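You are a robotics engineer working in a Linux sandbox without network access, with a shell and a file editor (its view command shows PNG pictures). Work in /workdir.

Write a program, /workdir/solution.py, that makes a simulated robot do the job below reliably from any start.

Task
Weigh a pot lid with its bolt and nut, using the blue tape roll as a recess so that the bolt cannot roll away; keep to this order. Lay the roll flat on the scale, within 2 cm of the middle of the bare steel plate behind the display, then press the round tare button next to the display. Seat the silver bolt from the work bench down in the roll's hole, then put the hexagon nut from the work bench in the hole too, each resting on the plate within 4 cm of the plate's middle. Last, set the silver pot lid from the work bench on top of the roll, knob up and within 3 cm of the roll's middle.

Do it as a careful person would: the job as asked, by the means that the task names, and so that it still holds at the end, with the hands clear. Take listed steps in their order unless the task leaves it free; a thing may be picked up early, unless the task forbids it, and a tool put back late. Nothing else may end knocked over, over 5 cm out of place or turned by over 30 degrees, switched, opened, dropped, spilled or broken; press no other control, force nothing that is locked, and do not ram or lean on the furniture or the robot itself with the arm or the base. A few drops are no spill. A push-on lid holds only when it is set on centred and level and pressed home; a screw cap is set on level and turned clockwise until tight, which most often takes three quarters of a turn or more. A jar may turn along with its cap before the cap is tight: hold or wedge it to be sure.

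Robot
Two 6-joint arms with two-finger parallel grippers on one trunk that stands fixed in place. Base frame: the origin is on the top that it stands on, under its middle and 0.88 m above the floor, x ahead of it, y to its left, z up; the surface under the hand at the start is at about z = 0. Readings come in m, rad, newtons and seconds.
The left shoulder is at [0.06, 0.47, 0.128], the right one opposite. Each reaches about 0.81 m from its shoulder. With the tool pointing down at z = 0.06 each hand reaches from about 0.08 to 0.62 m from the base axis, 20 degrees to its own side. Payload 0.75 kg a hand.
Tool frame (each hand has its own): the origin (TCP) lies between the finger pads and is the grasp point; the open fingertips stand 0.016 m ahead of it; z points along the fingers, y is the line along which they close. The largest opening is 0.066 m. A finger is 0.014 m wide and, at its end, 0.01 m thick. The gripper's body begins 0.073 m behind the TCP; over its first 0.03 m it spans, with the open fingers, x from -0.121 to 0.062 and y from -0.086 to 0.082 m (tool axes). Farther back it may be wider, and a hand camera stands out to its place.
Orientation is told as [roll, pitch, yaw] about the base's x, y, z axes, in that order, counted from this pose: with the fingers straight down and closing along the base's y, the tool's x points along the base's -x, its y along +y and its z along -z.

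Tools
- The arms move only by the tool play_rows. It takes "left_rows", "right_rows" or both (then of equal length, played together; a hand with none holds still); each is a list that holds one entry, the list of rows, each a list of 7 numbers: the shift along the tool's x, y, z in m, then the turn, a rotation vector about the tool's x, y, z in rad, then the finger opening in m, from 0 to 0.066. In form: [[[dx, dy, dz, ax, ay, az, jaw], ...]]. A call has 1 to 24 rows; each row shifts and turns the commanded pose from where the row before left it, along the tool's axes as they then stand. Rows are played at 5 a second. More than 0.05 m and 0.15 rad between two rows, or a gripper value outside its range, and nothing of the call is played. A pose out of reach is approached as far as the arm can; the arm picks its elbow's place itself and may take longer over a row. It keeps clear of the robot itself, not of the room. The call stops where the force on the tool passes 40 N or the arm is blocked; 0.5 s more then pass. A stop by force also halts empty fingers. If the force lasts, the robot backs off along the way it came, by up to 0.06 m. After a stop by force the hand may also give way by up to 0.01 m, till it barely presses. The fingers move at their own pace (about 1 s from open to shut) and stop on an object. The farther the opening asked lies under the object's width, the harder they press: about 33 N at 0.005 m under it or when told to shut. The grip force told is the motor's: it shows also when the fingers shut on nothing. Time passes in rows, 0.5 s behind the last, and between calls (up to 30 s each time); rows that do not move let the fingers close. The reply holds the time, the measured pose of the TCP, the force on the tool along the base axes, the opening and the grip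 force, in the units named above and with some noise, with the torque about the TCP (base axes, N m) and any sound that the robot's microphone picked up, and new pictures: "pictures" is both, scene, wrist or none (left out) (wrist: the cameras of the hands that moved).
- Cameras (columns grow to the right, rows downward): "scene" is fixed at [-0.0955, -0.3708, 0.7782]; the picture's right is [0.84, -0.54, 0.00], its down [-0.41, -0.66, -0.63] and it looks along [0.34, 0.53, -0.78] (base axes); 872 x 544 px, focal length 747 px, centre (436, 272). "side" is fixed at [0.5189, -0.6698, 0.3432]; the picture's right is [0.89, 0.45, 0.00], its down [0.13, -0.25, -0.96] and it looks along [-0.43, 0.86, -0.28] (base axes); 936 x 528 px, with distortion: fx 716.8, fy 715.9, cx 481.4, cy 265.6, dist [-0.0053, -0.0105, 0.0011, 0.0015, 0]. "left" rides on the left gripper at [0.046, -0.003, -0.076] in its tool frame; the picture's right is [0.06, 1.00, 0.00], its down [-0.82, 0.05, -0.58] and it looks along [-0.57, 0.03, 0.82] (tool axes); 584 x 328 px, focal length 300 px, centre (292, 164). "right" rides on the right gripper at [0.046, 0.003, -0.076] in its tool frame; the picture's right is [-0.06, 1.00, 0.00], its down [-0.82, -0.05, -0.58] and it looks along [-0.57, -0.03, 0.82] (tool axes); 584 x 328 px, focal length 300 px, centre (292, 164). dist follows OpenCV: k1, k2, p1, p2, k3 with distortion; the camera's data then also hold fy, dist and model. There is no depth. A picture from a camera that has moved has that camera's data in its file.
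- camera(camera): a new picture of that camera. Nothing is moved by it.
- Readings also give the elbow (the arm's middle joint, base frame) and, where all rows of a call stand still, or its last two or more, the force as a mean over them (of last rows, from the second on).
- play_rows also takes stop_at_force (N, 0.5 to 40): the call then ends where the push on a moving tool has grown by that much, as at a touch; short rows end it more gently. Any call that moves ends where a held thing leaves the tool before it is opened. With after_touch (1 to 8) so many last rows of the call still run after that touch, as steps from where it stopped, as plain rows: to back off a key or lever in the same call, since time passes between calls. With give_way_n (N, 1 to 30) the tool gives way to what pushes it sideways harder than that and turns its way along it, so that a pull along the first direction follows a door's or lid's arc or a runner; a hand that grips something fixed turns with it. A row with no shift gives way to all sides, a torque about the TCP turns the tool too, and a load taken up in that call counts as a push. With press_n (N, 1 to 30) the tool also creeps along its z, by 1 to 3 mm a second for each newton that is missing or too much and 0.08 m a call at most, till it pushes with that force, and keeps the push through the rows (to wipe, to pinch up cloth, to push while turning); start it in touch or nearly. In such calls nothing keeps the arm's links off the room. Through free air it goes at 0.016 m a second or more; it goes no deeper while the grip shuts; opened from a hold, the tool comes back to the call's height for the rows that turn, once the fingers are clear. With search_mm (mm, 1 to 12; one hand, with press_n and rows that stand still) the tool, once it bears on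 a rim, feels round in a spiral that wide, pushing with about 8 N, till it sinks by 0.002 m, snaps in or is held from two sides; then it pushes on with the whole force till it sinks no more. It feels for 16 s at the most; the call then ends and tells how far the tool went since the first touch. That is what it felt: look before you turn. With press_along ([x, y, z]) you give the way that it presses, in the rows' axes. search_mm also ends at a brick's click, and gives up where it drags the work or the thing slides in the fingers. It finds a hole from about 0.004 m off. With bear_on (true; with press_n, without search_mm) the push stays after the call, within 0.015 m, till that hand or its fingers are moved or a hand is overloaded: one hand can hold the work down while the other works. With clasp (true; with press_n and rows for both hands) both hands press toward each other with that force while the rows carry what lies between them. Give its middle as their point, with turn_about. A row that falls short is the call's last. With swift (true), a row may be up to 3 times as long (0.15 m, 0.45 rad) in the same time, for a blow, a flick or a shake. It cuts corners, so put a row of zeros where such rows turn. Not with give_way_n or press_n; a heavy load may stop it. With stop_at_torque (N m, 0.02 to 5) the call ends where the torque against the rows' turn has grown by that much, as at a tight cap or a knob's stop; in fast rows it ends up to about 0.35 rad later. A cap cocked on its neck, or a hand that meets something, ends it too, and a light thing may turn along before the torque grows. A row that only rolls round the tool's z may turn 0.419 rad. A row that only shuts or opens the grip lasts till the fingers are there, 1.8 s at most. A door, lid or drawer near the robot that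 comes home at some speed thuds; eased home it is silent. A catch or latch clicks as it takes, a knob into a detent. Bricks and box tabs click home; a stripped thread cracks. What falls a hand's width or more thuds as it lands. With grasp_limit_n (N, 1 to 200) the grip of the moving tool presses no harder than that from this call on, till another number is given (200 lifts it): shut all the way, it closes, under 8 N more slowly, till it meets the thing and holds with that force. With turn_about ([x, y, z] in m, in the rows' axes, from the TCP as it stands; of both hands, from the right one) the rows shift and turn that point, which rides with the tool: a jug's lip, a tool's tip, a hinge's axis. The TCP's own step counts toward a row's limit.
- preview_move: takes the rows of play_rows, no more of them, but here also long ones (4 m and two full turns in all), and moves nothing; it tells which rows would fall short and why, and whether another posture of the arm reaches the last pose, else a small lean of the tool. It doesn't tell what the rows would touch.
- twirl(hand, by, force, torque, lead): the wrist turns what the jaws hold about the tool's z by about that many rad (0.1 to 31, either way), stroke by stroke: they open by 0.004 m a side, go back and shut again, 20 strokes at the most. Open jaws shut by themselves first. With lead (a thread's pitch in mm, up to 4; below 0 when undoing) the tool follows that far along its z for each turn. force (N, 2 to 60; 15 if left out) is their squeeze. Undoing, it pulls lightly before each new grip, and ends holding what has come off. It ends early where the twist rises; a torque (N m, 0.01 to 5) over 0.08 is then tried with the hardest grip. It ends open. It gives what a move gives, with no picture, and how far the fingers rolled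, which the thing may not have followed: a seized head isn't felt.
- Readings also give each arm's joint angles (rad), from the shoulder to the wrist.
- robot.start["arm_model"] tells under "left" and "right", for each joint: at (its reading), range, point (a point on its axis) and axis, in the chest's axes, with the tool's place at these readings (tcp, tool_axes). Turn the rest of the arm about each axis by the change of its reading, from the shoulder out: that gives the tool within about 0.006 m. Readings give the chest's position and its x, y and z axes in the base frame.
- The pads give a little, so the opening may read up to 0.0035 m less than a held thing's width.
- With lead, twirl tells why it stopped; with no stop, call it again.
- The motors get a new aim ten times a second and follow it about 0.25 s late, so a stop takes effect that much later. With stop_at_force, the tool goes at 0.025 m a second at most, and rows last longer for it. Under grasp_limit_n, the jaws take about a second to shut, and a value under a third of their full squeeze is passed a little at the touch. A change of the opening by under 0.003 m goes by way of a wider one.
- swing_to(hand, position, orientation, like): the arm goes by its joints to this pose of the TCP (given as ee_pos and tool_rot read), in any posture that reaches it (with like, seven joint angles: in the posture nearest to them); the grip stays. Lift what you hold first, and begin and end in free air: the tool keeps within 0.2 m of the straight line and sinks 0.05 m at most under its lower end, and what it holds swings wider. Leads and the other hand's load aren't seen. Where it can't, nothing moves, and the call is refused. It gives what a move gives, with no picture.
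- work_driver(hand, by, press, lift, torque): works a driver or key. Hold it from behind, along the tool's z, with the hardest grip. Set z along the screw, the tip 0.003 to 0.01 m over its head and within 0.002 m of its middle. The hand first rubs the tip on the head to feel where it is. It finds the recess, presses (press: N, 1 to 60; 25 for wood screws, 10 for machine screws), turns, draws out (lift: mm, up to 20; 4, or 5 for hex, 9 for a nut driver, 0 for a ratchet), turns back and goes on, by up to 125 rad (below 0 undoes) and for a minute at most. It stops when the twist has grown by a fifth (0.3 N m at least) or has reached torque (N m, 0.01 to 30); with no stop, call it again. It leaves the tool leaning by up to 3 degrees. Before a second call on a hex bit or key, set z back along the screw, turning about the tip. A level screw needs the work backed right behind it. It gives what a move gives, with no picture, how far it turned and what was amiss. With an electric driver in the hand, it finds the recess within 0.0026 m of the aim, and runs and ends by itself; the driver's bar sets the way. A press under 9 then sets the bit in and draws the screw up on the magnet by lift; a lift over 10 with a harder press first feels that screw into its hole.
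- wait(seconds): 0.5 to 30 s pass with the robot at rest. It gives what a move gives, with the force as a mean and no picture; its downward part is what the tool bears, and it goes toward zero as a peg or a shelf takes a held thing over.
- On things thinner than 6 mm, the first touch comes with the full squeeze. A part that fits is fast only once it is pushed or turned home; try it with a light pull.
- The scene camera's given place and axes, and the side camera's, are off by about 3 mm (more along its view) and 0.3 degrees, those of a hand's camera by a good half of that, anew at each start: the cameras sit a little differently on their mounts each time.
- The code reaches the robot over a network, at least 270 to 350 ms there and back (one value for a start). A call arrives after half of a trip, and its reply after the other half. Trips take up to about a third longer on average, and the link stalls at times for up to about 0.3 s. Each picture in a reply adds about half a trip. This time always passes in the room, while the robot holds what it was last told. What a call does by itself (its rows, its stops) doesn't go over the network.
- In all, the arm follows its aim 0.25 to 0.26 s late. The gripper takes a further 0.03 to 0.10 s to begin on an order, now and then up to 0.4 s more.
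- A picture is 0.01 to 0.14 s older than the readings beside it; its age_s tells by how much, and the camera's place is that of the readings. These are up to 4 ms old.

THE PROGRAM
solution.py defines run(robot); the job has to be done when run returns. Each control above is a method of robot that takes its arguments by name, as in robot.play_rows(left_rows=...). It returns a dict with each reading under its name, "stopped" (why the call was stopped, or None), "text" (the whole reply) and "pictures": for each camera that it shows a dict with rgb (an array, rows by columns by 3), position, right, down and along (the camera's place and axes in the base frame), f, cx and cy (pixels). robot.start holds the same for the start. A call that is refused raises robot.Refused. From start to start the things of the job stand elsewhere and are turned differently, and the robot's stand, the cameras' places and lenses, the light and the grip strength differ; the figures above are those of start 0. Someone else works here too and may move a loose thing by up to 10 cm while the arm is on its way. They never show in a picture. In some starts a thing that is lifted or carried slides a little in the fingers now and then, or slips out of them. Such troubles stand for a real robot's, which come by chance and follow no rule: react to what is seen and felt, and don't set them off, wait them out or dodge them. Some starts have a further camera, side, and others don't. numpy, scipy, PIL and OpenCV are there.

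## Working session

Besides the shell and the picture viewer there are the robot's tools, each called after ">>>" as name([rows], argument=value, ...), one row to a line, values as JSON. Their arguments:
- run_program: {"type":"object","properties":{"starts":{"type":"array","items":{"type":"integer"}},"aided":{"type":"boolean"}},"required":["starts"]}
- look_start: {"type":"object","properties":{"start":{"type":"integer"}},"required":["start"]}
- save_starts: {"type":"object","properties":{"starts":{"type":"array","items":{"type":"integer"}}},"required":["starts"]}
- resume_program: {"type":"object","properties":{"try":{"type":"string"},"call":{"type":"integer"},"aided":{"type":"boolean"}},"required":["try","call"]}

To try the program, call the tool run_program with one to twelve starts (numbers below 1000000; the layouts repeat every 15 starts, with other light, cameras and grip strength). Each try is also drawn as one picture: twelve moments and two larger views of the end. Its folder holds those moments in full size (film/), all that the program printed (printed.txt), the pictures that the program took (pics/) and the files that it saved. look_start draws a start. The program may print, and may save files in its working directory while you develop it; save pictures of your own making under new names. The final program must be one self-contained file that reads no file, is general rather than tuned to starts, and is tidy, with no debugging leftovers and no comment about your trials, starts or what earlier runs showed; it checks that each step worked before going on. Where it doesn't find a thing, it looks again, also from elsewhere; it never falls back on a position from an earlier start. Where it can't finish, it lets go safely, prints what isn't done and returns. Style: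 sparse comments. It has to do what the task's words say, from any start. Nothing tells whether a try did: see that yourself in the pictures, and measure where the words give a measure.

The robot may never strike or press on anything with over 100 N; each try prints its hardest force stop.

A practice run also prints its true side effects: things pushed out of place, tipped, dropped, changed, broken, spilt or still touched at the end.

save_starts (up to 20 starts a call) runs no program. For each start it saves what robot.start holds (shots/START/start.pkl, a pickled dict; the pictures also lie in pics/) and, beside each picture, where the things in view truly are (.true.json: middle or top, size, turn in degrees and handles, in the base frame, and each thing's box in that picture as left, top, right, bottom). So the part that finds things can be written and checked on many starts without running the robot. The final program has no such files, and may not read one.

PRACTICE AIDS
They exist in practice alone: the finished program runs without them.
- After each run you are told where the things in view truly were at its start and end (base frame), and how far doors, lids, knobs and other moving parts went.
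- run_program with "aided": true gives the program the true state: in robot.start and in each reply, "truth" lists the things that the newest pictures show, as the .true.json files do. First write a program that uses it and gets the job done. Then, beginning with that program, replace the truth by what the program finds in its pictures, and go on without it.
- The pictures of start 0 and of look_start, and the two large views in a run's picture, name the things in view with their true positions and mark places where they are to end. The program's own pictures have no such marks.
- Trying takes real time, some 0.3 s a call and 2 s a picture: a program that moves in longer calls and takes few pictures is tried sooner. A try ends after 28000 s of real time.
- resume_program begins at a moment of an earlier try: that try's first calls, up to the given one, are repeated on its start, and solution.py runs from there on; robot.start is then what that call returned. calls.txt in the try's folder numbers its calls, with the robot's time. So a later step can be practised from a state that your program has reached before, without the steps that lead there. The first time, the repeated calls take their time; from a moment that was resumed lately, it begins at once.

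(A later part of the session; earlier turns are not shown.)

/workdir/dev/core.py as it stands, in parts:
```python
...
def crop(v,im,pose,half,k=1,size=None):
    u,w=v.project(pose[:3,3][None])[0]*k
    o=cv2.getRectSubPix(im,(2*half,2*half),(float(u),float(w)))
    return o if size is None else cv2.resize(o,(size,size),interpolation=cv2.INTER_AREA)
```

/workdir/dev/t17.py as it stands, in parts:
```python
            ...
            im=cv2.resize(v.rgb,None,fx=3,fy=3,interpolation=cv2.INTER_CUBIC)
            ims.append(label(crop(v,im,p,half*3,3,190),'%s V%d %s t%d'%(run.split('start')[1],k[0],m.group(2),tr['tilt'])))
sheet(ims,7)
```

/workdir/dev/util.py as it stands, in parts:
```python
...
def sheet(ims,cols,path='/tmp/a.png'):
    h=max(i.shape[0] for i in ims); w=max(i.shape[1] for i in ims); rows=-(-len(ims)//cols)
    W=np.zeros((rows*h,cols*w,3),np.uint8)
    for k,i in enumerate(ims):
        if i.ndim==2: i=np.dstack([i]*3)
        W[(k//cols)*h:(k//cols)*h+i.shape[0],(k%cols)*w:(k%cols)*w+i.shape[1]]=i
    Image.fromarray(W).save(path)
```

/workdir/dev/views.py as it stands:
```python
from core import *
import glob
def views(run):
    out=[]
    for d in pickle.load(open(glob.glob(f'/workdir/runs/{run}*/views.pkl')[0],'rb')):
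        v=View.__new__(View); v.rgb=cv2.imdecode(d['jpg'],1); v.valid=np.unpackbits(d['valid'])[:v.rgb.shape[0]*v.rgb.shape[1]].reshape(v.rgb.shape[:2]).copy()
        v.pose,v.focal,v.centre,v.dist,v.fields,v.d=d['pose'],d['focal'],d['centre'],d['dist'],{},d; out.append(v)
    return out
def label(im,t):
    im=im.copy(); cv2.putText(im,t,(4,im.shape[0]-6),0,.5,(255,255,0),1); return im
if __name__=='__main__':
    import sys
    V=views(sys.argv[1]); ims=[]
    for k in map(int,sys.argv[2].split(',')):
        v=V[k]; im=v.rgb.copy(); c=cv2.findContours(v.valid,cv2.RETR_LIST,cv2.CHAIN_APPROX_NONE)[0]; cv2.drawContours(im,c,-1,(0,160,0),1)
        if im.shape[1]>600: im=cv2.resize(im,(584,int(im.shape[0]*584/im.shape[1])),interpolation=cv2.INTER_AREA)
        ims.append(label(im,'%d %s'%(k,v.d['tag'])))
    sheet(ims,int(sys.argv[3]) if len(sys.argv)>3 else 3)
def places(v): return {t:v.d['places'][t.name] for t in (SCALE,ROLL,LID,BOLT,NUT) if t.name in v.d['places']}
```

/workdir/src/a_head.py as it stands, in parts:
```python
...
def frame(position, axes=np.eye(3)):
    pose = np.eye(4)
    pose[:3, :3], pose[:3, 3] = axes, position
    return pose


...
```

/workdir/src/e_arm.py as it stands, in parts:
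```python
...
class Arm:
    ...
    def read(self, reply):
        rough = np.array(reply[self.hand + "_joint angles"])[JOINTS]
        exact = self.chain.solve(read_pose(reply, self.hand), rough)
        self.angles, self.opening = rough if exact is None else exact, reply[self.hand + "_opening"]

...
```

>>> run_program(starts=[20,21,22,23,24,25,26,27], aided=true)

```text
start 20: the program ran to its end; ended at 178 s after 90 calls; force stops 0; side effects: none; picture: runs/013_start20/film.png
truly, at the start (base frame, m): masking tape middle [0.325, -0.226, 0.013], turned -66.0 degrees; kitchen scale pan top [0.323, -0.031, 0.018], turned -90.0 degrees; kitchen scale tare button middle [0.219, -0.086, 0.019], slid to -0.0 (shut 0.0, open 0.002); bolt middle [0.197, -0.218, 0.009], turned -149.0 degrees; nut middle [0.207, 0.079, 0.004], turned -6.0 degrees; metal lid middle [0.38, 0.164, 0.031], turned -91.0 degrees; kitchen scale middle [0.305, -0.031, 0.009], turned -90.0 degrees; sanding block middle [0.27, 0.32, 0.015], turned -10.0 degrees; copper drum middle [0.588, -0.189, 0.072], turned -70.0 degrees; hand brush middle [0.4, 0.42, 0.039], turned -87.0 degrees; copper drum middle [0.62, -0.508, 0.072], turned -20.0 degrees
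truly, at the end (base frame, m): masking tape middle [0.319, -0.032, 0.031], turned -55.0 degrees; kitchen scale pan top [0.323, -0.031, 0.018], turned -90.0 degrees; kitchen scale tare button middle [0.219, -0.086, 0.019], slid to -0.0 (shut 0.0, open 0.002); bolt middle [0.281, -0.067, 0.047], turned -156.0 degrees; nut middle [0.207, 0.079, 0.004], turned -6.0 degrees; metal lid middle [0.38, 0.164, 0.031], turned -91.0 degrees; kitchen scale middle [0.305, -0.031, 0.009], turned -90.0 degrees; polish tin middle [0.265, 0.47, 0.014], turned -80.0 degrees; sanding block middle [0.27, 0.32, 0.015], turned -10.0 degrees; hand brush middle [0.4, 0.42, 0.039], turned -87.0 degrees; degreaser bottle trigger middle [0.375, 0.659, 0.18], turned to -0.0 degrees (shut 0.0, open 20.0); copper drum middle [0.588, -0.189, 0.072], turned -70.0 degrees; degreaser bottle middle [0.385, 0.63, 0.112], turned -70.0 degrees; index card middle [0.25, 0.65, 0.001], turned -86.0 degrees; ink pad middle [0.143, 0.675, 0.008], turned 0.0 degrees; copper drum middle [0.6, 0.44, 0.072], turned -90.0 degrees
truly, parts that move: kitchen scale tare button slides from 0 (shut) to 2 (open) mm: -0 at the start, -0 to 2 on the way, -0 at the end; degreaser bottle trigger turns from 0 (shut) to 20 (open) degrees: -0 at the start, -0 to -0 on the way, -0 at the end
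CAMERAS scene right left side
DROP bolt at 57 mm
bolt: dropped on purpose
Traceback (most recent call last):
  File "solution.py", line 1370, in run
    _run(_Robot(robot))
    ~~~~^^^^^^^^^^^^^^^
  File "solution.py", line 1175, in run
    steps[0][1]()
    ~~~~~~~~~~~^^
  File "solution.py", line 1171, in <lambda>
    ("bolt in the roll", lambda: job.put(BOLT)), ("nut in the roll", lambda: job.put(NUT)),
                                 ~~~~~~~^^^^^^
  File "solution.py", line 1281, in g
    out = f(self, *a, **k)
  File "solution.py", line 1122, in put
    view = self.bench.find(thing, mishaps)
  File "solution.py", line 1281, in g
    out = f(self, *a, **k)
  File "solution.py", line 887, in find
    hints += [match.pose] * (match.merit > 0.42)
             ~~~~~~~~~~~~~^~~~~~~~~~~~~~~~~~~~~~
TypeError: can't multiply sequence by non-int of type 'numpy.bool'

END calls 90 time 178 real 319

start 21: the program ran to its end; ended at 187 s after 91 calls; force stops 0; side effects: none; picture: runs/013_start21/film.png
truly, at the start (base frame, m): masking tape middle [0.33, -0.269, 0.013], turned 7.0 degrees; kitchen scale pan top [0.323, -0.081, 0.018], turned -90.0 degrees; kitchen scale tare button middle [0.219, -0.136, 0.019], slid to -0.0 (shut 0.0, open 0.002); bolt middle [0.198, -0.281, 0.009], turned 109.0 degrees; nut middle [0.215, 0.056, 0.004], turned 32.0 degrees; metal lid middle [0.372, 0.115, 0.031], turned -1.0 degrees; kitchen scale middle [0.305, -0.081, 0.009], turned -90.0 degrees; sanding block middle [0.27, 0.27, 0.015], turned -10.0 degrees; hand brush middle [0.4, 0.37, 0.039], turned -87.0 degrees; copper drum middle [0.588, -0.239, 0.072], turned -70.0 degrees; copper drum middle [0.62, -0.558, 0.072], turned -20.0 degrees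; polish tin middle [0.265, 0.42, 0.014], turned -80.0 degrees; copper drum middle [0.6, 0.39, 0.072], turned -90.0 degrees
truly, at the end (base frame, m): masking tape middle [0.318, -0.083, 0.031], turned 1.0 degrees; kitchen scale pan top [0.323, -0.081, 0.018], turned -90.0 degrees; kitchen scale tare button middle [0.219, -0.136, 0.019], slid to -0.0 (shut 0.0, open 0.002); bolt middle [0.264, -0.137, 0.046], turned -145.0 degrees; nut middle [0.215, 0.056, 0.004], turned 32.0 degrees; metal lid middle [0.372, 0.115, 0.031], turned -1.0 degrees; kitchen scale middle [0.305, -0.081, 0.009], turned -90.0 degrees; degreaser bottle trigger middle [0.375, 0.609, 0.18], turned to -0.0 degrees (shut 0.0, open 20.0); polish tin middle [0.265, 0.42, 0.014], turned -80.0 degrees; degreaser bottle middle [0.385, 0.58, 0.112], turned -70.0 degrees; hand brush middle [0.4, 0.37, 0.039], turned -87.0 degrees; copper drum middle [0.588, -0.239, 0.072], turned -70.0 degrees; sanding block middle [0.27, 0.27, 0.015], turned -10.0 degrees; index card middle [0.25, 0.6, 0.001], turned -86.0 degrees; ink pad middle [0.143, 0.625, 0.008], turned 0.0 degrees; pot handle middle [0.046, 0.653, 0.008], turned -81.0 degrees
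truly, parts that move: kitchen scale tare button slides from 0 (shut) to 2 (open) mm: -0 at the start, -0 to 2 on the way, -0 at the end; degreaser bottle trigger turns from 0 (shut) to 20 (open) degrees: -0 at the start, -0 to -0 on the way, -0 at the end
CAMERAS scene right left side
DROP bolt at 60 mm
bolt: dropped on purpose
Traceback (most recent call last):
  File "solution.py", line 1370, in run
    _run(_Robot(robot))
    ~~~~^^^^^^^^^^^^^^^
  File "solution.py", line 1175, in run
    steps[0][1]()
    ~~~~~~~~~~~^^
  File "solution.py", line 1171, in <lambda>
    ("bolt in the roll", lambda: job.put(BOLT)), ("nut in the roll", lambda: job.put(NUT)),
                                 ~~~~~~~^^^^^^
  File "solution.py", line 1281, in g
    out = f(self, *a, **k)
  File "solution.py", line 1122, in put
    view = self.bench.find(thing, mishaps)
  File "solution.py", line 1281, in g
    out = f(self, *a, **k)
  File "solution.py", line 887, in find
    hints += [match.pose] * (match.merit > 0.42)
             ~~~~~~~~~~~~~^~~~~~~~~~~~~~~~~~~~~~
TypeError: can't multiply sequence by non-int of type 'numpy.bool'

END calls 91 time 186 real 341

start 22: the program ran to its end; ended at 451 s after 221 calls; force stops 0; side effects: none; picture: runs/013_start22/film.png
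truly, at the start (base frame, m): masking tape middle [0.34, -0.21, 0.013], turned -90.0 degrees; kitchen scale pan top [0.323, -0.031, 0.018], turned -90.0 degrees; kitchen scale tare button middle [0.219, -0.086, 0.019], slid to -0.0 (shut 0.0, open 0.002); bolt middle [0.231, -0.164, 0.009], turned -71.0 degrees; nut middle [0.211, 0.169, 0.004], turned -101.0 degrees; metal lid middle [0.35, 0.17, 0.031], turned -90.0 degrees; kitchen scale middle [0.305, -0.031, 0.009], turned -90.0 degrees; sanding block middle [0.27, 0.32, 0.015], turned -10.0 degrees; hand brush middle [0.4, 0.42, 0.039], turned -87.0 degrees; copper drum middle [0.588, -0.189, 0.072], turned -70.0 degrees; polish tin middle [0.265, 0.47, 0.014], turned -80.0 degrees; copper drum middle [0.6, 0.44, 0.072], turned -90.0 degrees
truly, at the end (base frame, m): masking tape middle [0.323, -0.029, 0.031], turned -89.0 degrees; kitchen scale pan top [0.323, -0.031, 0.018], turned -90.0 degrees; kitchen scale tare button middle [0.219, -0.086, 0.019], slid to -0.0 (shut 0.0, open 0.002); bolt middle [0.334, -0.036, 0.027], turned 42.0 degrees; nut middle [0.323, -0.021, 0.022], turned -170.0 degrees; metal lid middle [0.324, -0.029, 0.058], turned -75.0 degrees; polish tin middle [0.265, 0.47, 0.014], turned -80.0 degrees; sanding block middle [0.27, 0.32, 0.015], turned -10.0 degrees; hand brush middle [0.4, 0.42, 0.039], turned -87.0 degrees; degreaser bottle trigger middle [0.375, 0.659, 0.18], turned to -0.0 degrees (shut 0.0, open 20.0); degreaser bottle middle [0.385, 0.63, 0.112], turned -70.0 degrees; index card middle [0.25, 0.65, 0.001], turned -86.0 degrees; ink pad middle [0.143, 0.675, 0.008], turned 0.0 degrees; copper drum middle [0.6, 0.44, 0.072], turned -90.0 degrees; pot handle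 middle [0.046, 0.703, 0.008], turned -81.0 degrees; copper drum middle [0.62, -0.508, 0.072], turned -20.0 degrees
truly, parts that move: kitchen scale tare button slides from 0 (shut) to 2 (open) mm: -0 at the start, -0 to 2 on the way, -0 at the end; degreaser bottle trigger turns from 0 (shut) to 20 (open) degrees: -0 at the start, -0 to -0 on the way, -0 at the end
CAMERAS scene right left side
DROP bolt at 68 mm
bolt: dropped on purpose
DROP bolt at 41 mm
bolt: dropped on purpose
DROP nut at 63 mm
nut: dropped on purpose
DROP nut at 50 mm
nut: dropped on purpose
DROP nut at 21 mm
nut: dropped on purpose
Done.
END calls 221 time 451 real 685

start 23: the program ran to its end; ended at 355 s after 170 calls; force stops 0; side effects: none; picture: runs/013_start23/film.png
truly, at the start (base frame, m): masking tape middle [0.325, -0.176, 0.013], turned 85.0 degrees; kitchen scale pan top [0.323, 0.019, 0.018], turned -90.0 degrees; kitchen scale tare button middle [0.219, -0.036, 0.019], slid to -0.0 (shut 0.0, open 0.002); bolt middle [0.199, -0.139, 0.009], turned 7.0 degrees; nut middle [0.197, 0.189, 0.004], turned 179.0 degrees; metal lid middle [0.35, 0.22, 0.031], turned -90.0 degrees; copper drum middle [0.588, -0.139, 0.072], turned -70.0 degrees; kitchen scale middle [0.305, 0.019, 0.009], turned -90.0 degrees; sanding block middle [0.27, 0.37, 0.015], turned -10.0 degrees; hand brush middle [0.4, 0.47, 0.039], turned -87.0 degrees; copper drum middle [0.62, -0.458, 0.072], turned -20.0 degrees
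truly, at the end (base frame, m): masking tape middle [0.322, 0.022, 0.031], turned 105.0 degrees; kitchen scale pan top [0.323, 0.019, 0.018], turned -90.0 degrees; kitchen scale tare button middle [0.219, -0.036, 0.019], slid to -0.0 (shut 0.0, open 0.002); bolt middle [0.319, 0.015, 0.025], turned 22.0 degrees; nut middle [0.325, 0.051, 0.022], turned 164.0 degrees; metal lid middle [0.35, 0.22, 0.031], turned -90.0 degrees; kitchen scale middle [0.305, 0.019, 0.009], turned -90.0 degrees; copper drum middle [0.588, -0.139, 0.072], turned -70.0 degrees; sanding block middle [0.27, 0.37, 0.015], turned -10.0 degrees; hand brush middle [0.4, 0.47, 0.039], turned -87.0 degrees; copper drum middle [0.62, -0.458, 0.072], turned -20.0 degrees
truly, parts that move: kitchen scale tare button slides from 0 (shut) to 2 (open) mm: -0 at the start, -0 to 2 on the way, -0 at the end
CAMERAS scene right left
DROP bolt at 68 mm
bolt: dropped on purpose
DROP bolt at 36 mm
bolt: dropped on purpose
DROP nut at 76 mm
nut: dropped on purpose
DROP nut at 45 mm
nut: dropped on purpose
DROP nut at 0 mm
nut: dropped on purpose
Traceback (most recent call last):
  File "solution.py", line 1370, in run
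    _run(_Robot(robot))
    ~~~~^^^^^^^^^^^^^^^
  File "solution.py", line 1175, in run
    steps[0][1]()
    ~~~~~~~~~~~^^
  File "solution.py", line 1171, in <lambda>
    ("bolt in the roll", lambda: job.put(BOLT)), ("nut in the roll", lambda: job.put(NUT)),
                                                                             ~~~~~~~^^^^^
  File "solution.py", line 1281, in g
    out = f(self, *a, **k)
  File "solution.py", line 1122, in put
    view = self.bench.find(thing, mishaps)
  File "solution.py", line 1281, in g
    out = f(self, *a, **k)
  File "solution.py", line 887, in find
    hints += [match.pose] * (match.merit > 0.42)
             ~~~~~~~~~~~~~^~~~~~~~~~~~~~~~~~~~~~
TypeError: can't multiply sequence by non-int of type 'numpy.bool'

END calls 170 time 355 real 507

start 24: the program ran to its end; ended at 253 s after 122 calls; force stops 0; side effects: none; picture: runs/013_start24/film.png
truly, at the start (base frame, m): masking tape middle [0.339, -0.249, 0.013], turned -163.0 degrees; kitchen scale pan top [0.323, -0.031, 0.018], turned -90.0 degrees; kitchen scale tare button middle [0.219, -0.086, 0.019], slid to -0.0 (shut 0.0, open 0.002); bolt middle [0.197, -0.246, 0.009], turned 164.0 degrees; nut middle [0.235, 0.084, 0.004], turned 128.0 degrees; metal lid middle [0.35, 0.17, 0.031], turned -90.0 degrees; kitchen scale middle [0.305, -0.031, 0.009], turned -90.0 degrees; copper drum middle [0.588, -0.189, 0.072], turned -70.0 degrees; copper drum middle [0.62, -0.508, 0.072], turned -20.0 degrees; sanding block middle [0.27, 0.32, 0.015], turned -10.0 degrees; hand brush middle [0.4, 0.42, 0.039], turned -87.0 degrees
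truly, at the end (base frame, m): masking tape middle [0.321, -0.026, 0.031], turned -162.0 degrees; kitchen scale pan top [0.323, -0.026, 0.018], turned -89.0 degrees; kitchen scale tare button middle [0.22, -0.082, 0.019], slid to -0.0 (shut 0.0, open 0.002); bolt middle [0.238, -0.107, 0.025], turned -134.0 degrees; nut middle [0.235, 0.084, 0.004], turned 128.0 degrees; metal lid middle [0.35, 0.17, 0.031], turned -90.0 degrees; kitchen scale middle [0.305, -0.026, 0.009], turned -89.0 degrees; polish tin middle [0.265, 0.47, 0.014], turned -80.0 degrees; sanding block middle [0.27, 0.32, 0.015], turned -10.0 degrees; hand brush middle [0.4, 0.42, 0.039], turned -87.0 degrees; degreaser bottle middle [0.385, 0.63, 0.112], turned -70.0 degrees; copper drum middle [0.588, -0.189, 0.072], turned -70.0 degrees; index card middle [0.25, 0.65, 0.001], turned -86.0 degrees; ink pad middle [0.143, 0.675, 0.008], turned 0.0 degrees; copper drum middle [0.6, 0.44, 0.072], turned -90.0 degrees
truly, parts that move: kitchen scale tare button slides from 0 (shut) to 2 (open) mm: -0 at the start, -0 to 2 on the way, -0 at the end; degreaser bottle trigger turns from 0 (shut) to 20 (open) degrees: -0 at the start, -0 to -0 on the way, -0 at the end
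CAMERAS scene right left
DROP bolt at 71 mm
bolt: dropped on purpose
bolt: the fingers met something
DROP bolt at 50 mm
bolt: dropped on purpose
Traceback (most recent call last):
  File "solution.py", line 1370, in run
    _run(_Robot(robot))
    ~~~~^^^^^^^^^^^^^^^
  File "solution.py", line 1175, in run
    steps[0][1]()
    ~~~~~~~~~~~^^
  File "solution.py", line 1171, in <lambda>
    ("bolt in the roll", lambda: job.put(BOLT)), ("nut in the roll", lambda: job.put(NUT)),
                                 ~~~~~~~^^^^^^
  File "solution.py", line 1281, in g
    out = f(self, *a, **k)
  File "solution.py", line 1122, in put
    view = self.bench.find(thing, mishaps)
  File "solution.py", line 1281, in g
    out = f(self, *a, **k)
  File "solution.py", line 887, in find
    hints += [match.pose] * (match.merit > 0.42)
             ~~~~~~~~~~~~~^~~~~~~~~~~~~~~~~~~~~~
TypeError: can't multiply sequence by non-int of type 'numpy.bool'

END calls 122 time 252 real 406

start 25: the program ran to its end; ended at 434 s after 212 calls; force stops 0; side effects: none; picture: runs/013_start25/film.png
truly, at the start (base frame, m): masking tape middle [0.329, -0.281, 0.013], turned -35.0 degrees; kitchen scale pan top [0.323, -0.081, 0.018], turned -90.0 degrees; kitchen scale tare button middle [0.219, -0.136, 0.019], slid to -0.0 (shut 0.0, open 0.002); bolt middle [0.195, -0.213, 0.009], turned -157.0 degrees; nut middle [0.238, 0.069, 0.004], turned -44.0 degrees; metal lid middle [0.35, 0.12, 0.031], turned -90.0 degrees; kitchen scale middle [0.305, -0.081, 0.009], turned -90.0 degrees; copper drum middle [0.588, -0.239, 0.072], turned -70.0 degrees; sanding block middle [0.27, 0.27, 0.015], turned -10.0 degrees; hand brush middle [0.4, 0.37, 0.039], turned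 -87.0 degrees; copper drum middle [0.62, -0.558, 0.072], turned -20.0 degrees; polish tin middle [0.265, 0.42, 0.014], turned -80.0 degrees; copper drum middle [0.6, 0.39, 0.072], turned -90.0 degrees
truly, at the end (base frame, m): masking tape middle [0.325, -0.076, 0.031], turned -31.0 degrees; kitchen scale pan top [0.323, -0.081, 0.018], turned -90.0 degrees; kitchen scale tare button middle [0.219, -0.136, 0.019], slid to -0.0 (shut 0.0, open 0.002); bolt middle [0.326, -0.073, 0.026], turned 19.0 degrees; nut middle [0.34, -0.101, 0.022], turned -105.0 degrees; metal lid middle [0.35, 0.12, 0.031], turned -90.0 degrees; kitchen scale middle [0.305, -0.081, 0.009], turned -90.0 degrees; polish tin middle [0.265, 0.42, 0.014], turned -80.0 degrees; degreaser bottle middle [0.385, 0.58, 0.112], turned -70.0 degrees; hand brush middle [0.4, 0.37, 0.039], turned -87.0 degrees; sanding block middle [0.27, 0.27, 0.015], turned -10.0 degrees; index card middle [0.25, 0.6, 0.001], turned -86.0 degrees; copper drum middle [0.588, -0.239, 0.072], turned -70.0 degrees; copper drum middle [0.6, 0.39, 0.072], turned -90.0 degrees
truly, parts that move: kitchen scale tare button slides from 0 (shut) to 2 (open) mm: -0 at the start, -0 to 2 on the way, -0 at the end
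CAMERAS scene right left side
bolt: the grasp missed
DROP bolt at 61 mm
bolt: dropped on purpose
DROP bolt at 46 mm
bolt: dropped on purpose
DROP nut at 79 mm
nut: dropped on purpose
DROP nut at 11 mm
nut: dropped on purpose
Traceback (most recent call last):
  File "solution.py", line 1370, in run
    _run(_Robot(robot))
    ~~~~^^^^^^^^^^^^^^^
  File "solution.py", line 1175, in run
    steps[0][1]()
    ~~~~~~~~~~~^^
  File "solution.py", line 1171, in <lambda>
    ("bolt in the roll", lambda: job.put(BOLT)), ("nut in the roll", lambda: job.put(NUT)),
                                                                             ~~~~~~~^^^^^
  File "solution.py", line 1281, in g
    out = f(self, *a, **k)
  File "solution.py", line 1122, in put
    view = self.bench.find(thing, mishaps)
  File "solution.py", line 1281, in g
    out = f(self, *a, **k)
  File "solution.py", line 887, in find
    hints += [match.pose] * (match.merit > 0.42)
             ~~~~~~~~~~~~~^~~~~~~~~~~~~~~~~~~~~~
TypeError: can't multiply sequence by non-int of type 'numpy.bool'

END calls 212 time 434 real 637

start 26: the program ran to its end; ended at 381 s after 184 calls; force stops 0; side effects: none; picture: runs/013_start26/film.png
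truly, at the start (base frame, m): masking tape middle [0.327, -0.199, 0.013], turned 63.0 degrees; kitchen scale pan top [0.323, 0.019, 0.018], turned -90.0 degrees; kitchen scale tare button middle [0.219, -0.036, 0.019], slid to -0.0 (shut 0.0, open 0.002); bolt middle [0.206, -0.183, 0.009], turned -109.0 degrees; nut middle [0.239, 0.273, 0.004], turned 150.0 degrees; metal lid middle [0.356, 0.211, 0.031], turned 2.0 degrees; kitchen scale middle [0.305, 0.019, 0.009], turned -90.0 degrees; copper drum middle [0.588, -0.139, 0.072], turned -70.0 degrees; sanding block middle [0.27, 0.37, 0.015], turned -10.0 degrees; hand brush middle [0.4, 0.47, 0.039], turned -87.0 degrees
truly, at the end (base frame, m): masking tape middle [0.322, 0.021, 0.031], turned 98.0 degrees; kitchen scale pan top [0.323, 0.019, 0.018], turned -90.0 degrees; kitchen scale tare button middle [0.219, -0.036, 0.019], slid to -0.0 (shut 0.0, open 0.002); bolt middle [0.309, 0.012, 0.026], turned 137.0 degrees; nut middle [0.315, 0.074, 0.047], turned 0.0 degrees; metal lid middle [0.356, 0.211, 0.031], turned 2.0 degrees; kitchen scale middle [0.305, 0.019, 0.009], turned -90.0 degrees; sanding block middle [0.27, 0.37, 0.015], turned -10.0 degrees; hand brush middle [0.4, 0.47, 0.039], turned -87.0 degrees; copper drum middle [0.588, -0.139, 0.072], turned -70.0 degrees; copper drum middle [0.62, -0.458, 0.072], turned -20.0 degrees; polish tin middle [0.265, 0.52, 0.014], turned -80.0 degrees
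truly, parts that move: kitchen scale tare button slides from 0 (shut) to 2 (open) mm: -0 at the start, -0 to 2 on the way, -0 at the end; degreaser bottle trigger turns from 0 (shut) to 20 (open) degrees: -0 at the start, -0 to -0 on the way, -0 at the end
CAMERAS scene right left side
roll: it is no longer there
DROP bolt at 59 mm
bolt: dropped on purpose
DROP bolt at 22 mm
bolt: dropped on purpose
DROP nut at 73 mm
nut: dropped on purpose
DROP nut at 43 mm
nut: dropped on purpose
Traceback (most recent call last):
  File "solution.py", line 1370, in run
    _run(_Robot(robot))
    ~~~~^^^^^^^^^^^^^^^
  File "solution.py", line 1175, in run
    steps[0][1]()
    ~~~~~~~~~~~^^
  File "solution.py", line 1171, in <lambda>
    ("bolt in the roll", lambda: job.put(BOLT)), ("nut in the roll", lambda: job.put(NUT)),
                                                                             ~~~~~~~^^^^^
  File "solution.py", line 1281, in g
    out = f(self, *a, **k)
  File "solution.py", line 1122, in put
    view = self.bench.find(thing, mishaps)
  File "solution.py", line 1281, in g
    out = f(self, *a, **k)
  File "solution.py", line 887, in find
    hints += [match.pose] * (match.merit > 0.42)
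             ~~~~~~~~~~~~~^~~~~~~~~~~~~~~~~~~~~~
TypeError: can't multiply sequence by non-int of type 'numpy.bool'

END calls 184 time 380 real 550

start 27: the program ran to its end; ended at 288 s after 120 calls; force stops 0; side effects: none; picture: runs/013_start27/film.png
truly, at the start (base frame, m): masking tape middle [0.321, -0.25, 0.013], turned -160.0 degrees; kitchen scale pan top [0.323, -0.081, 0.018], turned -90.0 degrees; kitchen scale tare button middle [0.219, -0.136, 0.019], slid to -0.0 (shut 0.0, open 0.002); bolt middle [0.206, -0.27, 0.009], turned 114.0 degrees; nut middle [0.188, 0.028, 0.004], turned 175.0 degrees; metal lid middle [0.35, 0.12, 0.031], turned -90.0 degrees; kitchen scale middle [0.305, -0.081, 0.009], turned -90.0 degrees; sanding block middle [0.27, 0.27, 0.015], turned -10.0 degrees; copper drum middle [0.588, -0.239, 0.072], turned -70.0 degrees; hand brush middle [0.4, 0.37, 0.039], turned -87.0 degrees
truly, at the end (base frame, m): masking tape middle [0.326, -0.073, 0.031], turned -159.0 degrees; kitchen scale pan top [0.323, -0.081, 0.018], turned -90.0 degrees; kitchen scale tare button middle [0.219, -0.136, 0.019], slid to -0.0 (shut 0.0, open 0.002); bolt middle [0.296, -0.149, 0.027], turned -26.0 degrees; nut middle [0.188, 0.028, 0.004], turned 175.0 degrees; metal lid middle [0.35, 0.12, 0.031], turned -90.0 degrees; kitchen scale middle [0.305, -0.081, 0.009], turned -90.0 degrees; copper drum middle [0.588, -0.239, 0.072], turned -70.0 degrees; sanding block middle [0.27, 0.27, 0.015], turned -10.0 degrees; hand brush middle [0.4, 0.37, 0.039], turned -87.0 degrees
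truly, parts that move: kitchen scale tare button slides from 0 (shut) to 2 (open) mm: -0 at the start, -0 to 2 on the way, -0 at the end; degreaser bottle trigger turns from 0 (shut) to 20 (open) degrees: -0 at the start, -0 to -0 on the way, -0 at the end
CAMERAS scene right left side
DROP bolt at 66 mm
bolt: dropped on purpose
bolt: the fingers met something
bolt: it is no longer there
bolt: it is no longer there
Traceback (most recent call last):
  File "solution.py", line 1370, in run
    _run(_Robot(robot))
    ~~~~^^^^^^^^^^^^^^^
  File "solution.py", line 1175, in run
    steps[0][1]()
    ~~~~~~~~~~~^^
  File "solution.py", line 1171, in <lambda>
    ("bolt in the roll", lambda: job.put(BOLT)), ("nut in the roll", lambda: job.put(NUT)),
                                 ~~~~~~~^^^^^^
  File "solution.py", line 1281, in g
    out = f(self, *a, **k)
  File "solution.py", line 1122, in put
    view = self.bench.find(thing, mishaps)
  File "solution.py", line 1281, in g
    out = f(self, *a, **k)
  File "solution.py", line 887, in find
    hints += [match.pose] * (match.merit > 0.42)
             ~~~~~~~~~~~~~^~~~~~~~~~~~~~~~~~~~~~
TypeError: can't multiply sequence by non-int of type 'numpy.bool'

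END calls 120 time 288 real 499
```

```bash
cd /workdir; python3 - <<'E'
def sub(path, a, b):
    s=open(path).read(); assert s.count(a)==1,(path,a,s.count(a))
    open(path,'w').write(s.replace(a,b))
sub('src/f_job.py',"            hints += [match.pose] * (match.merit > 0.42)\n","            if match.merit > 0.42:\n                hints.append(match.pose)\n")
E
for s in 24 25 27; do echo == $s; grep -A60 -m1 "spot V[0-9]* bolt" runs/013_start$s/trace.txt | grep -vE "follow V[0-9]+ (scale|lid)|in_place|File|Traceback|~~|^    " | cut -c1-190 | head -42; done
```

```text
== 24
71 spot V15 bolt -> M0([188.4 -249.1 -1.3 y163 t0] m0.72 l1.00) true [186.2 -249.7 0.5 y164 t0] t0
71 plan bolt False -> ((right bolt [-0.8 -0.0 18.6 y-180 lean8]) 0.0295) true [186.2 -249.7 0.5 y164 t0] t0
74 follow V16 bolt -> [189.4 -250.5 -1.4 y165 t0] M0([189.4 -250.5 -1.4 y165 t0] m0.73 l1.00) true [186.2 -249.7 0.5 y164 t0] t0
79   lower [190.2 -250.7 18.6 y-15 lean8] (0.03 0.015 0.006) -> True err [-0.   0.4 -0.6]
80 pick bolt False -> None grip [-0.8 -0.0 17.7 y-180 lean8] o8.6 true [186.2 -248.7 0.5 y164 t0] t0
DROP bolt at 71 mm
   MOVED 83 bolt [0.279, -0.087, 0.074] -> [0.268, -0.13, 0.006] tilt 120
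84 place  !! dropped on purpose
bolt: dropped on purpose
90 follow V17 roll -> [310.1 -33.8 17.8 y0 t0] M0([310.1 -33.8 17.8 y0 t0] m0.93 l1.00) true [309.2 -33.7 18.5 y-163 t0] t0
90 spot V17 bolt -> M0([255.9 -134.1 -0.3 y175 t0] m0.76 l1.00) true [257.2 -133.7 -2.5 y173 t0] t120
90 follow V17 roll -> [310.1 -33.7 17.7 y0 t0] M0([310.1 -33.7 17.7 y0 t0] m0.93 l1.00) true [309.2 -33.7 18.5 y-163 t0] t0
90 plan bolt False -> ((right bolt [-8.7 -0.0 19.1 y-180 lean8]) 0.0195) true [257.2 -133.7 -2.5 y173 t0] t120
93 follow V18 bolt -> [259.0 -134.1 -0.8 y175 t0] M0([259.0 -134.1 -0.8 y175 t0] m0.81 l1.00) true [257.2 -133.7 -2.5 y173 t0] t120
97   lower [267.7 -134.9 19.1 y-5 lean8] (0.03 0.015 0.006) -> False err [-0.2  0.5 14.9]
97 pick bolt False !! the fingers met something
bolt: the fingers met something
102 follow V19 roll -> [310.5 -30.3 18.0 y0 t0] M0([310.5 -30.3 18.0 y0 t0] m0.89 l1.00) true [309.2 -30.7 18.5 y-162 t0] t0
102 spot V19 bolt -> M0([258.5 -133.6 -1.1 y175 t0] m0.84 l1.00) true [257.2 -133.7 -2.5 y173 t0] t120
102 follow V19 roll -> [310.6 -30.3 18.0 y0 t0] M0([310.6 -30.3 18.0 y0 t0] m0.89 l1.00) true [309.2 -30.7 18.5 y-162 t0] t0
102 plan bolt False -> ((right bolt [-8.7 0.0 19.1 y0 lean8]) 0.0195) true [257.2 -133.7 -2.5 y173 t0] t120
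106 follow V20 bolt -> [258.7 -134.9 -0.2 y175 t0] M0([258.7 -134.9 -0.2 y175 t0] m0.72 l1.00) true [257.2 -133.7 -2.5 y173 t0] t120
111   lower [267.5 -135.7 19.1 y175 lean8] (0.03 0.015 0.006) -> True err [-0.2  0.1  0.1]
112 pick bolt False -> None grip [-8.9 0.0 18.7 y0 lean8] o8.3 true [257.2 -133.7 -2.5 y172 t0] t119
   SLIDE 114 bolt [-11.5  -0.7  11.  119. ] [ -8.1  -1.   13.  114. ] o8.4
DROP bolt at 50 mm
   MOVED 115 bolt [0.292, -0.065, 0.069] -> [0.238, -0.107, 0.025] tilt 60
116 place  !! dropped on purpose
bolt: dropped on purpose
122 follow V21 roll -> [310.5 -29.6 17.6 y0 t0] M0([310.5 -29.6 17.6 y0 t0] m0.95 l1.00) true [310.2 -29.7 18.5 y-162 t0] t0
122 spot V21 bolt -> M2([279.7 -22.4 17.9 y-114 t0] m0.44 l0.70) true [227.2 -110.7 16.5 y-134 t0] t60
TypeError: can't multiply sequence by non-int of type 'numpy.bool'

END calls 122 time 252 real 406
== 25
72 spot V17 bolt -> M0([194.6 -210.0 -0.1 y-157 t0] m0.71 l1.00) true [193.5 -210.2 0.5 y-157 t0] t0
72 plan bolt False -> ((right bolt [-0.8 -0.0 18.6 y-180 lean8]) 0.0295) true [193.5 -210.2 0.5 y-157 t0] t0
75 follow V18 bolt -> [196.3 -210.0 -1.8 y-156 t0] M0([196.3 -210.0 -1.8 y-156 t0] m0.77 l1.00) true [193.5 -210.2 0.5 y-157 t0] t0
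   MOVED 77 bolt [0.195, -0.213, 0.009] -> [0.148, -0.193, 0.009] tilt 0
80   lower [197.0 -209.7 18.6 y24 lean8] (0.03 0.015 0.006) -> True err [-0.  -0.9  0.4]
81 pick bolt False !! the grasp missed
bolt: the grasp missed
86 spot V19 bolt -> M0([145.9 -189.7 -0.8 y-160 t0] m0.77 l1.00) true [146.5 -190.2 0.5 y-160 t0] t0
86 follow V19 roll -> None M0([321.2 -75.4 17.6 y-0 t0] m0.00 l0.00) true [321.5 -76.2 18.5 y-30 t0] t0
88 spot V20 roll -> M0([321.6 -75.5 17.3 y-0 t0] m0.95 l1.00) true [321.5 -76.2 18.5 y-30 t0] t0
88 plan bolt False -> ((right bolt [-0.8 -0.0 18.6 y-180 lean8]) 0.0295) true [146.5 -190.2 0.5 y-160 t0] t0
91 follow V21 bolt -> [148.9 -190.7 -1.4 y-159 t0] M0([148.9 -190.7 -1.4 y-159 t0] m0.78 l1.00) true [146.5 -190.2 0.5 y-160 t0] t0
96   lower [149.6 -190.4 18.6 y21 lean8] (0.03 0.015 0.006) -> True err [ 0.  -0.   0.3]
97 pick bolt False -> None grip [-0.6 -0.0 18.6 y-180 lean8] o8.3 true [146.5 -190.2 0.5 y-159 t0] t1
DROP bolt at 61 mm
   MOVED 100 bolt [0.266, -0.107, 0.07] -> [0.263, -0.121, 0.039] tilt 69
101 place  !! dropped on purpose
bolt: dropped on purpose
107 follow V22 roll -> [322.4 -75.6 17.4 y-0 t0] M0([322.4 -75.6 17.4 y-0 t0] m0.93 l1.00) true [321.5 -76.2 18.5 y-30 t0] t0
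107 spot V22 bolt -> M6([261.6 -116.0 16.7 y-173 t0] m0.58 l1.00) true [261.5 -118.2 30.5 y-168 t0] t69
107 follow V22 roll -> [322.4 -75.6 17.4 y-0 t0] M0([322.4 -75.6 17.4 y-0 t0] m0.93 l1.00) true [321.5 -76.2 18.5 y-30 t0] t0
107 plan bolt6 True -> ((right bolt6 [15.3 -0.0 22.5 y-180 lean8]) 0.0295) true [261.5 -118.2 30.5 y-168 t0] t69
109 follow V23 bolt6 -> [262.7 -116.5 17.5 y-174 t0] M6([262.7 -116.5 17.5 y-174 t0] m0.54 l0.80) true [261.5 -118.2 30.5 y-168 t0] t69
114   lower [247.4 -118.0 40.5 y6 lean8] (0.03 0.015 0.006) -> True err [-0.3 -0.1 -0.4]
115 pick bolt6 True -> None grip [16.5 -0.0 20.9 y-180 lean8] o8.2 true [261.5 -117.2 30.5 y-171 t0] t63
   SLIDE 117 bolt [-14.6  -0.2   1.6  64. ] [-48.6   6.3  73.6  61. ] o0.0
   STOP 117 stopped in row 7 (right hand): the held thing left the tool; the commanded pose is now the measured one
124 spot V24 bolt -> M5([187.3 -168.0 -0.7 y-153 t0] m0.64 l0.99) true [185.5 -170.2 9.5 y-150 t0] t61
124 follow V24 roll -> [322.8 -76.4 17.6 y-0 t0] M0([322.8 -76.4 17.6 y-0 t0] m0.89 l1.00) true [321.5 -76.2 18.5 y-30 t0] t0
124 plan bolt5 True -> ((right bolt5 [8.7 -0.0 24.4 y-180 lean8]) 0.0295) true [185.5 -170.2 9.5 y-150 t0] t61
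127 follow V25 bolt5 -> [187.2 -168.2 -0.7 y-153 t0] M5([187.2 -168.2 -0.7 y-153 t0] m0.68 l1.00) true [185.5 -170.2 9.5 y-150 t0] t61
132   lower [179.5 -172.2 24.4 y27 lean8] (0.03 0.015 0.006) -> True err [-1.2 -0.2 -0.6]
133 pick bolt5 True -> None grip [10.0 -0.0 22.6 y-180 lean8] o8.5 true [185.5 -169.2 9.5 y-149 t0] t62
139   lower [139.6 -194.4 22.6 y21 lean8] (0.034 0.022 0.013) -> True err [-0.3 -0.1  4.8]
143   touch 0.014 0.0025 -> True at [140.1 -193.6 22.3 y22 lean8] o8.5
143 set_down [148.9 -190.7 0.0 y-159 t0] -> True grip [10.0 -0.0 22.6 y-180 lean8] o8.5
   MOVED 144 bolt [0.149, -0.193, 0.017] -> [0.149, -0.187, 0.009] tilt 0
149 spot V26 bolt -> M0([150.3 -186.0 -1.7 y-142 t0] m0.77 l1.00) true [147.5 -186.2 0.5 y-143 t0] t0
149 follow V26 roll -> [323.3 -76.4 17.1 y-0 t1] M0([323.3 -76.4 17.1 y-0 t1] m0.92 l1.00) true [321.5 -76.2 18.5 y-30 t0] t0
149 plan bolt False -> ((right bolt [-0.8 -0.0 18.6 y-180 lean8]) 0.0295) true [147.5 -186.2 0.5 y-143 t0] t0
152 follow V27 bolt -> [150.0 -185.3 -1.5 y-141 t0] M0([150.0 -185.3 -1.5 y-141 t0] m0.77 l1.00) true [147.5 -186.2 0.5 y-143 t0] t0
157   lower [150.6 -184.8 18.6 y39 lean8] (0.03 0.015 0.006) -> True err [ 0.6 -0.2  0.2]
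== 27
72 spot V17 bolt -> M0([207.4 -269.1 -1.4 y113 t0] m0.81 l1.00) true [208.5 -271.1 0.5 y114 t0] t0
72 plan bolt False -> ((right bolt [-3.0 0.0 18.0 y0 lean0]) 0.0295) true [208.5 -271.1 0.5 y114 t0] t0
75 follow V18 bolt -> [207.3 -270.7 0.1 y115 t0] M0([207.3 -270.7 0.1 y115 t0] m0.72 l1.00) true [208.5 -271.1 0.5 y114 t0] t0
80   lower [208.6 -273.4 18.0 y115 lean0] (0.03 0.015 0.006) -> True err [-0.4  0.8  0.5]
81 pick bolt False -> None grip [-2.2 0.0 18.0 y0 lean0] o8.2 true [208.5 -271.1 0.5 y115 t0] t0
DROP bolt at 66 mm
   MOVED 84 bolt [0.287, -0.13, 0.073] -> [0.296, -0.149, 0.027] tilt 0
85 place  !! dropped on purpose
bolt: dropped on purpose
91 follow V19 roll -> [326.0 -81.1 17.4 y0 t0] M0([326.0 -81.1 17.4 y0 t0] m0.91 l1.00) true [325.5 -81.1 18.5 y-160 t0] t0
91 spot V19 bolt -> M0([298.4 -148.9 17.8 y-27 t0] m0.52 l0.85) true [298.5 -150.1 18.5 y-26 t0] t0
91 follow V19 roll -> [326.0 -81.0 17.2 y0 t0] M0([326.0 -81.0 17.2 y0 t0] m0.91 l1.00) true [325.5 -81.1 18.5 y-160 t0] t0
91 plan bolt False -> ((right bolt [-0.8 -0.0 18.6 y-180 lean8]) 0.0195) true [298.5 -150.1 18.5 y-26 t0] t0
94 follow V20 bolt -> [297.0 -148.4 16.5 y-26 t0] M0([297.0 -148.4 16.5 y-26 t0] m0.61 l0.72) true [298.5 -150.1 18.5 y-26 t0] t0
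97   lower [296.3 -148.1 36.6 y154 lean8] (0.03 0.015 0.006) -> False err [ 1.6  1.4 22.7]
97 pick bolt False !! the fingers met something
bolt: the fingers met something
   MOVED 98 masking tape [0.324, -0.079, 0.03] -> [0.327, -0.073, 0.03] tilt 0
103 follow V21 roll -> [329.0 -74.2 16.9 y0 t0] M0([329.0 -74.2 16.9 y0 t0] m0.97 l1.00) true [328.5 -74.1 18.5 y-159 t0] t0
103 spot V21 bolt -> M0([412.0 -74.1 20.0 y-86 t0] m0.57 l0.70) true [298.5 -150.1 18.5 y-26 t0] t0
103 follow V21 roll -> [329.1 -74.2 16.8 y0 t0] M0([329.1 -74.2 16.8 y0 t0] m0.97 l1.00) true [328.5 -74.1 18.5 y-159 t0] t0
103 plan bolt False -> ((left bolt [-17.5 0.0 19.3 y0 lean24]) 0.0195) true [298.5 -150.1 18.5 y-26 t0] t0
108 follow V22 bolt -> None M0([413.2 -77.9 18.8 y-89 t0] m0.44 l0.69) true [298.5 -150.1 18.5 y-26 t0] t0
108 pick bolt False !! it is no longer there
bolt: it is no longer there
111 follow V23 roll -> [329.1 -72.7 17.2 y0 t0] M0([329.1 -72.7 17.2 y0 t0] m0.94 l1.00) true [328.5 -74.1 18.5 y-159 t0] t0
111 spot V23 bolt -> M0([428.2 -52.3 17.8 y-88 t0] m0.50 l0.70) true [298.5 -150.1 18.5 y-26 t0] t0
114 follow V24 roll -> [329.1 -74.0 17.5 y0 t0] M0([329.1 -74.0 17.5 y0 t0] m0.96 l1.00) true [328.5 -74.1 18.5 y-159 t0] t0
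114 spot V24 scale -> M0([307.6 -81.4 -0.1 y-0 t0] m0.85 l1.00) true [307.5 -82.1 0.0 y0 t0] t0
114 follow V23 roll -> [329.2 -73.0 17.0 y0 t0] M0([329.2 -73.0 17.0 y0 t0] m0.94 l1.00) true [328.5 -74.1 18.5 y-159 t0] t0
114 plan bolt False -> ((left bolt [-9.5 0.0 18.7 y0 lean24]) 0.0295) true [298.5 -150.1 18.5 y-26 t0] t0
117 follow V25 bolt -> None M0([426.2 -48.6 17.4 y-94 t0] m0.38 l0.70) true [298.5 -150.1 18.5 y-26 t0] t0
117 pick bolt False !! it is no longer there
bolt: it is no longer there
120 follow V26 roll -> [329.1 -73.0 16.3 y-0 t0] M0([329.1 -73.0 16.3 y-0 t0] m0.87 l1.00) true [328.5 -74.1 18.5 y-159 t0] t0
120 spot V26 bolt -> M0([391.3 45.6 17.2 y-143 t0] m0.42 l0.90) true [298.5 -150.1 18.5 y-26 t0] t0
```

```bash
cd /workdir/dev; cat > t22.py <<'E'
from dbg import *
import sys
# crops of given views: RUN:k:name ...
ims=[]
for a in sys.argv[1:]:
    run,k,name=a.split(':'); V=views(run); v=V[int(k)]; tr=v.d['truth'][NAMES[name]]; p=frame(tr['centre']+v.d['off'])
    half=int(.06*300/np.linalg.norm((p-v.pose)[:3,3]))
    im=v.rgb.copy(); im[v.valid==0]=im[v.valid==0]//2+np.uint8([0,40,0]); im=cv2.resize(im,None,fx=3,fy=3,interpolation=cv2.INTER_CUBIC)
    ims.append(label(crop(v,im,p,half*3,3,300),'%s V%d %s t%d'%(run.split('start')[1],v.d and V.index(v),name,tr['tilt'])))
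sheet(ims,4)
E
python3 t22.py 013_start20:-1:bolt 013_start21:-1:bolt 013_start23:-1:nut 013_start24:-1:bolt 013_start25:-1:nut 013_start26:-1:nut 013_start27:-1:bolt 013_start27:-2:bolt; for s in 20 21 23 24 25 26 27; do grep " spot " ../runs/013_start$s/trace.txt | tail -1 | cut -c1-200; done
```

```text
90 spot V19 bolt -> M0([326.4 41.3 17.9 y3 t0] m0.40 l0.81) true [278.7 -67.2 38.5 y-156 t0] t96
91 spot V19 bolt -> M6([266.2 -123.5 18.1 y108 t0] m0.32 l0.74) true [261.6 -138.9 37.5 y-145 t0] t94
170 spot V26 nut -> M0([325.2 50.1 18.2 y50 t0] m0.55 l0.70) true [324.7 50.4 18.0 y164 t0] t180
122 spot V21 bolt -> M2([279.7 -22.4 17.9 y-114 t0] m0.44 l0.70) true [227.2 -110.7 16.5 y-134 t0] t60
212 spot V33 nut -> M0([338.5 -96.7 18.5 y15 t0] m0.57 l0.74) true [338.5 -98.2 18.0 y-105 t0] t180
184 spot V31 nut -> M1([215.5 -25.8 18.6 y1 t0] m0.42 l0.70) true [306.5 76.0 43.0 y0 t0] t0
120 spot V26 bolt -> M0([391.3 45.6 17.2 y-143 t0] m0.42 l0.90) true [298.5 -150.1 18.5 y-26 t0] t0
```

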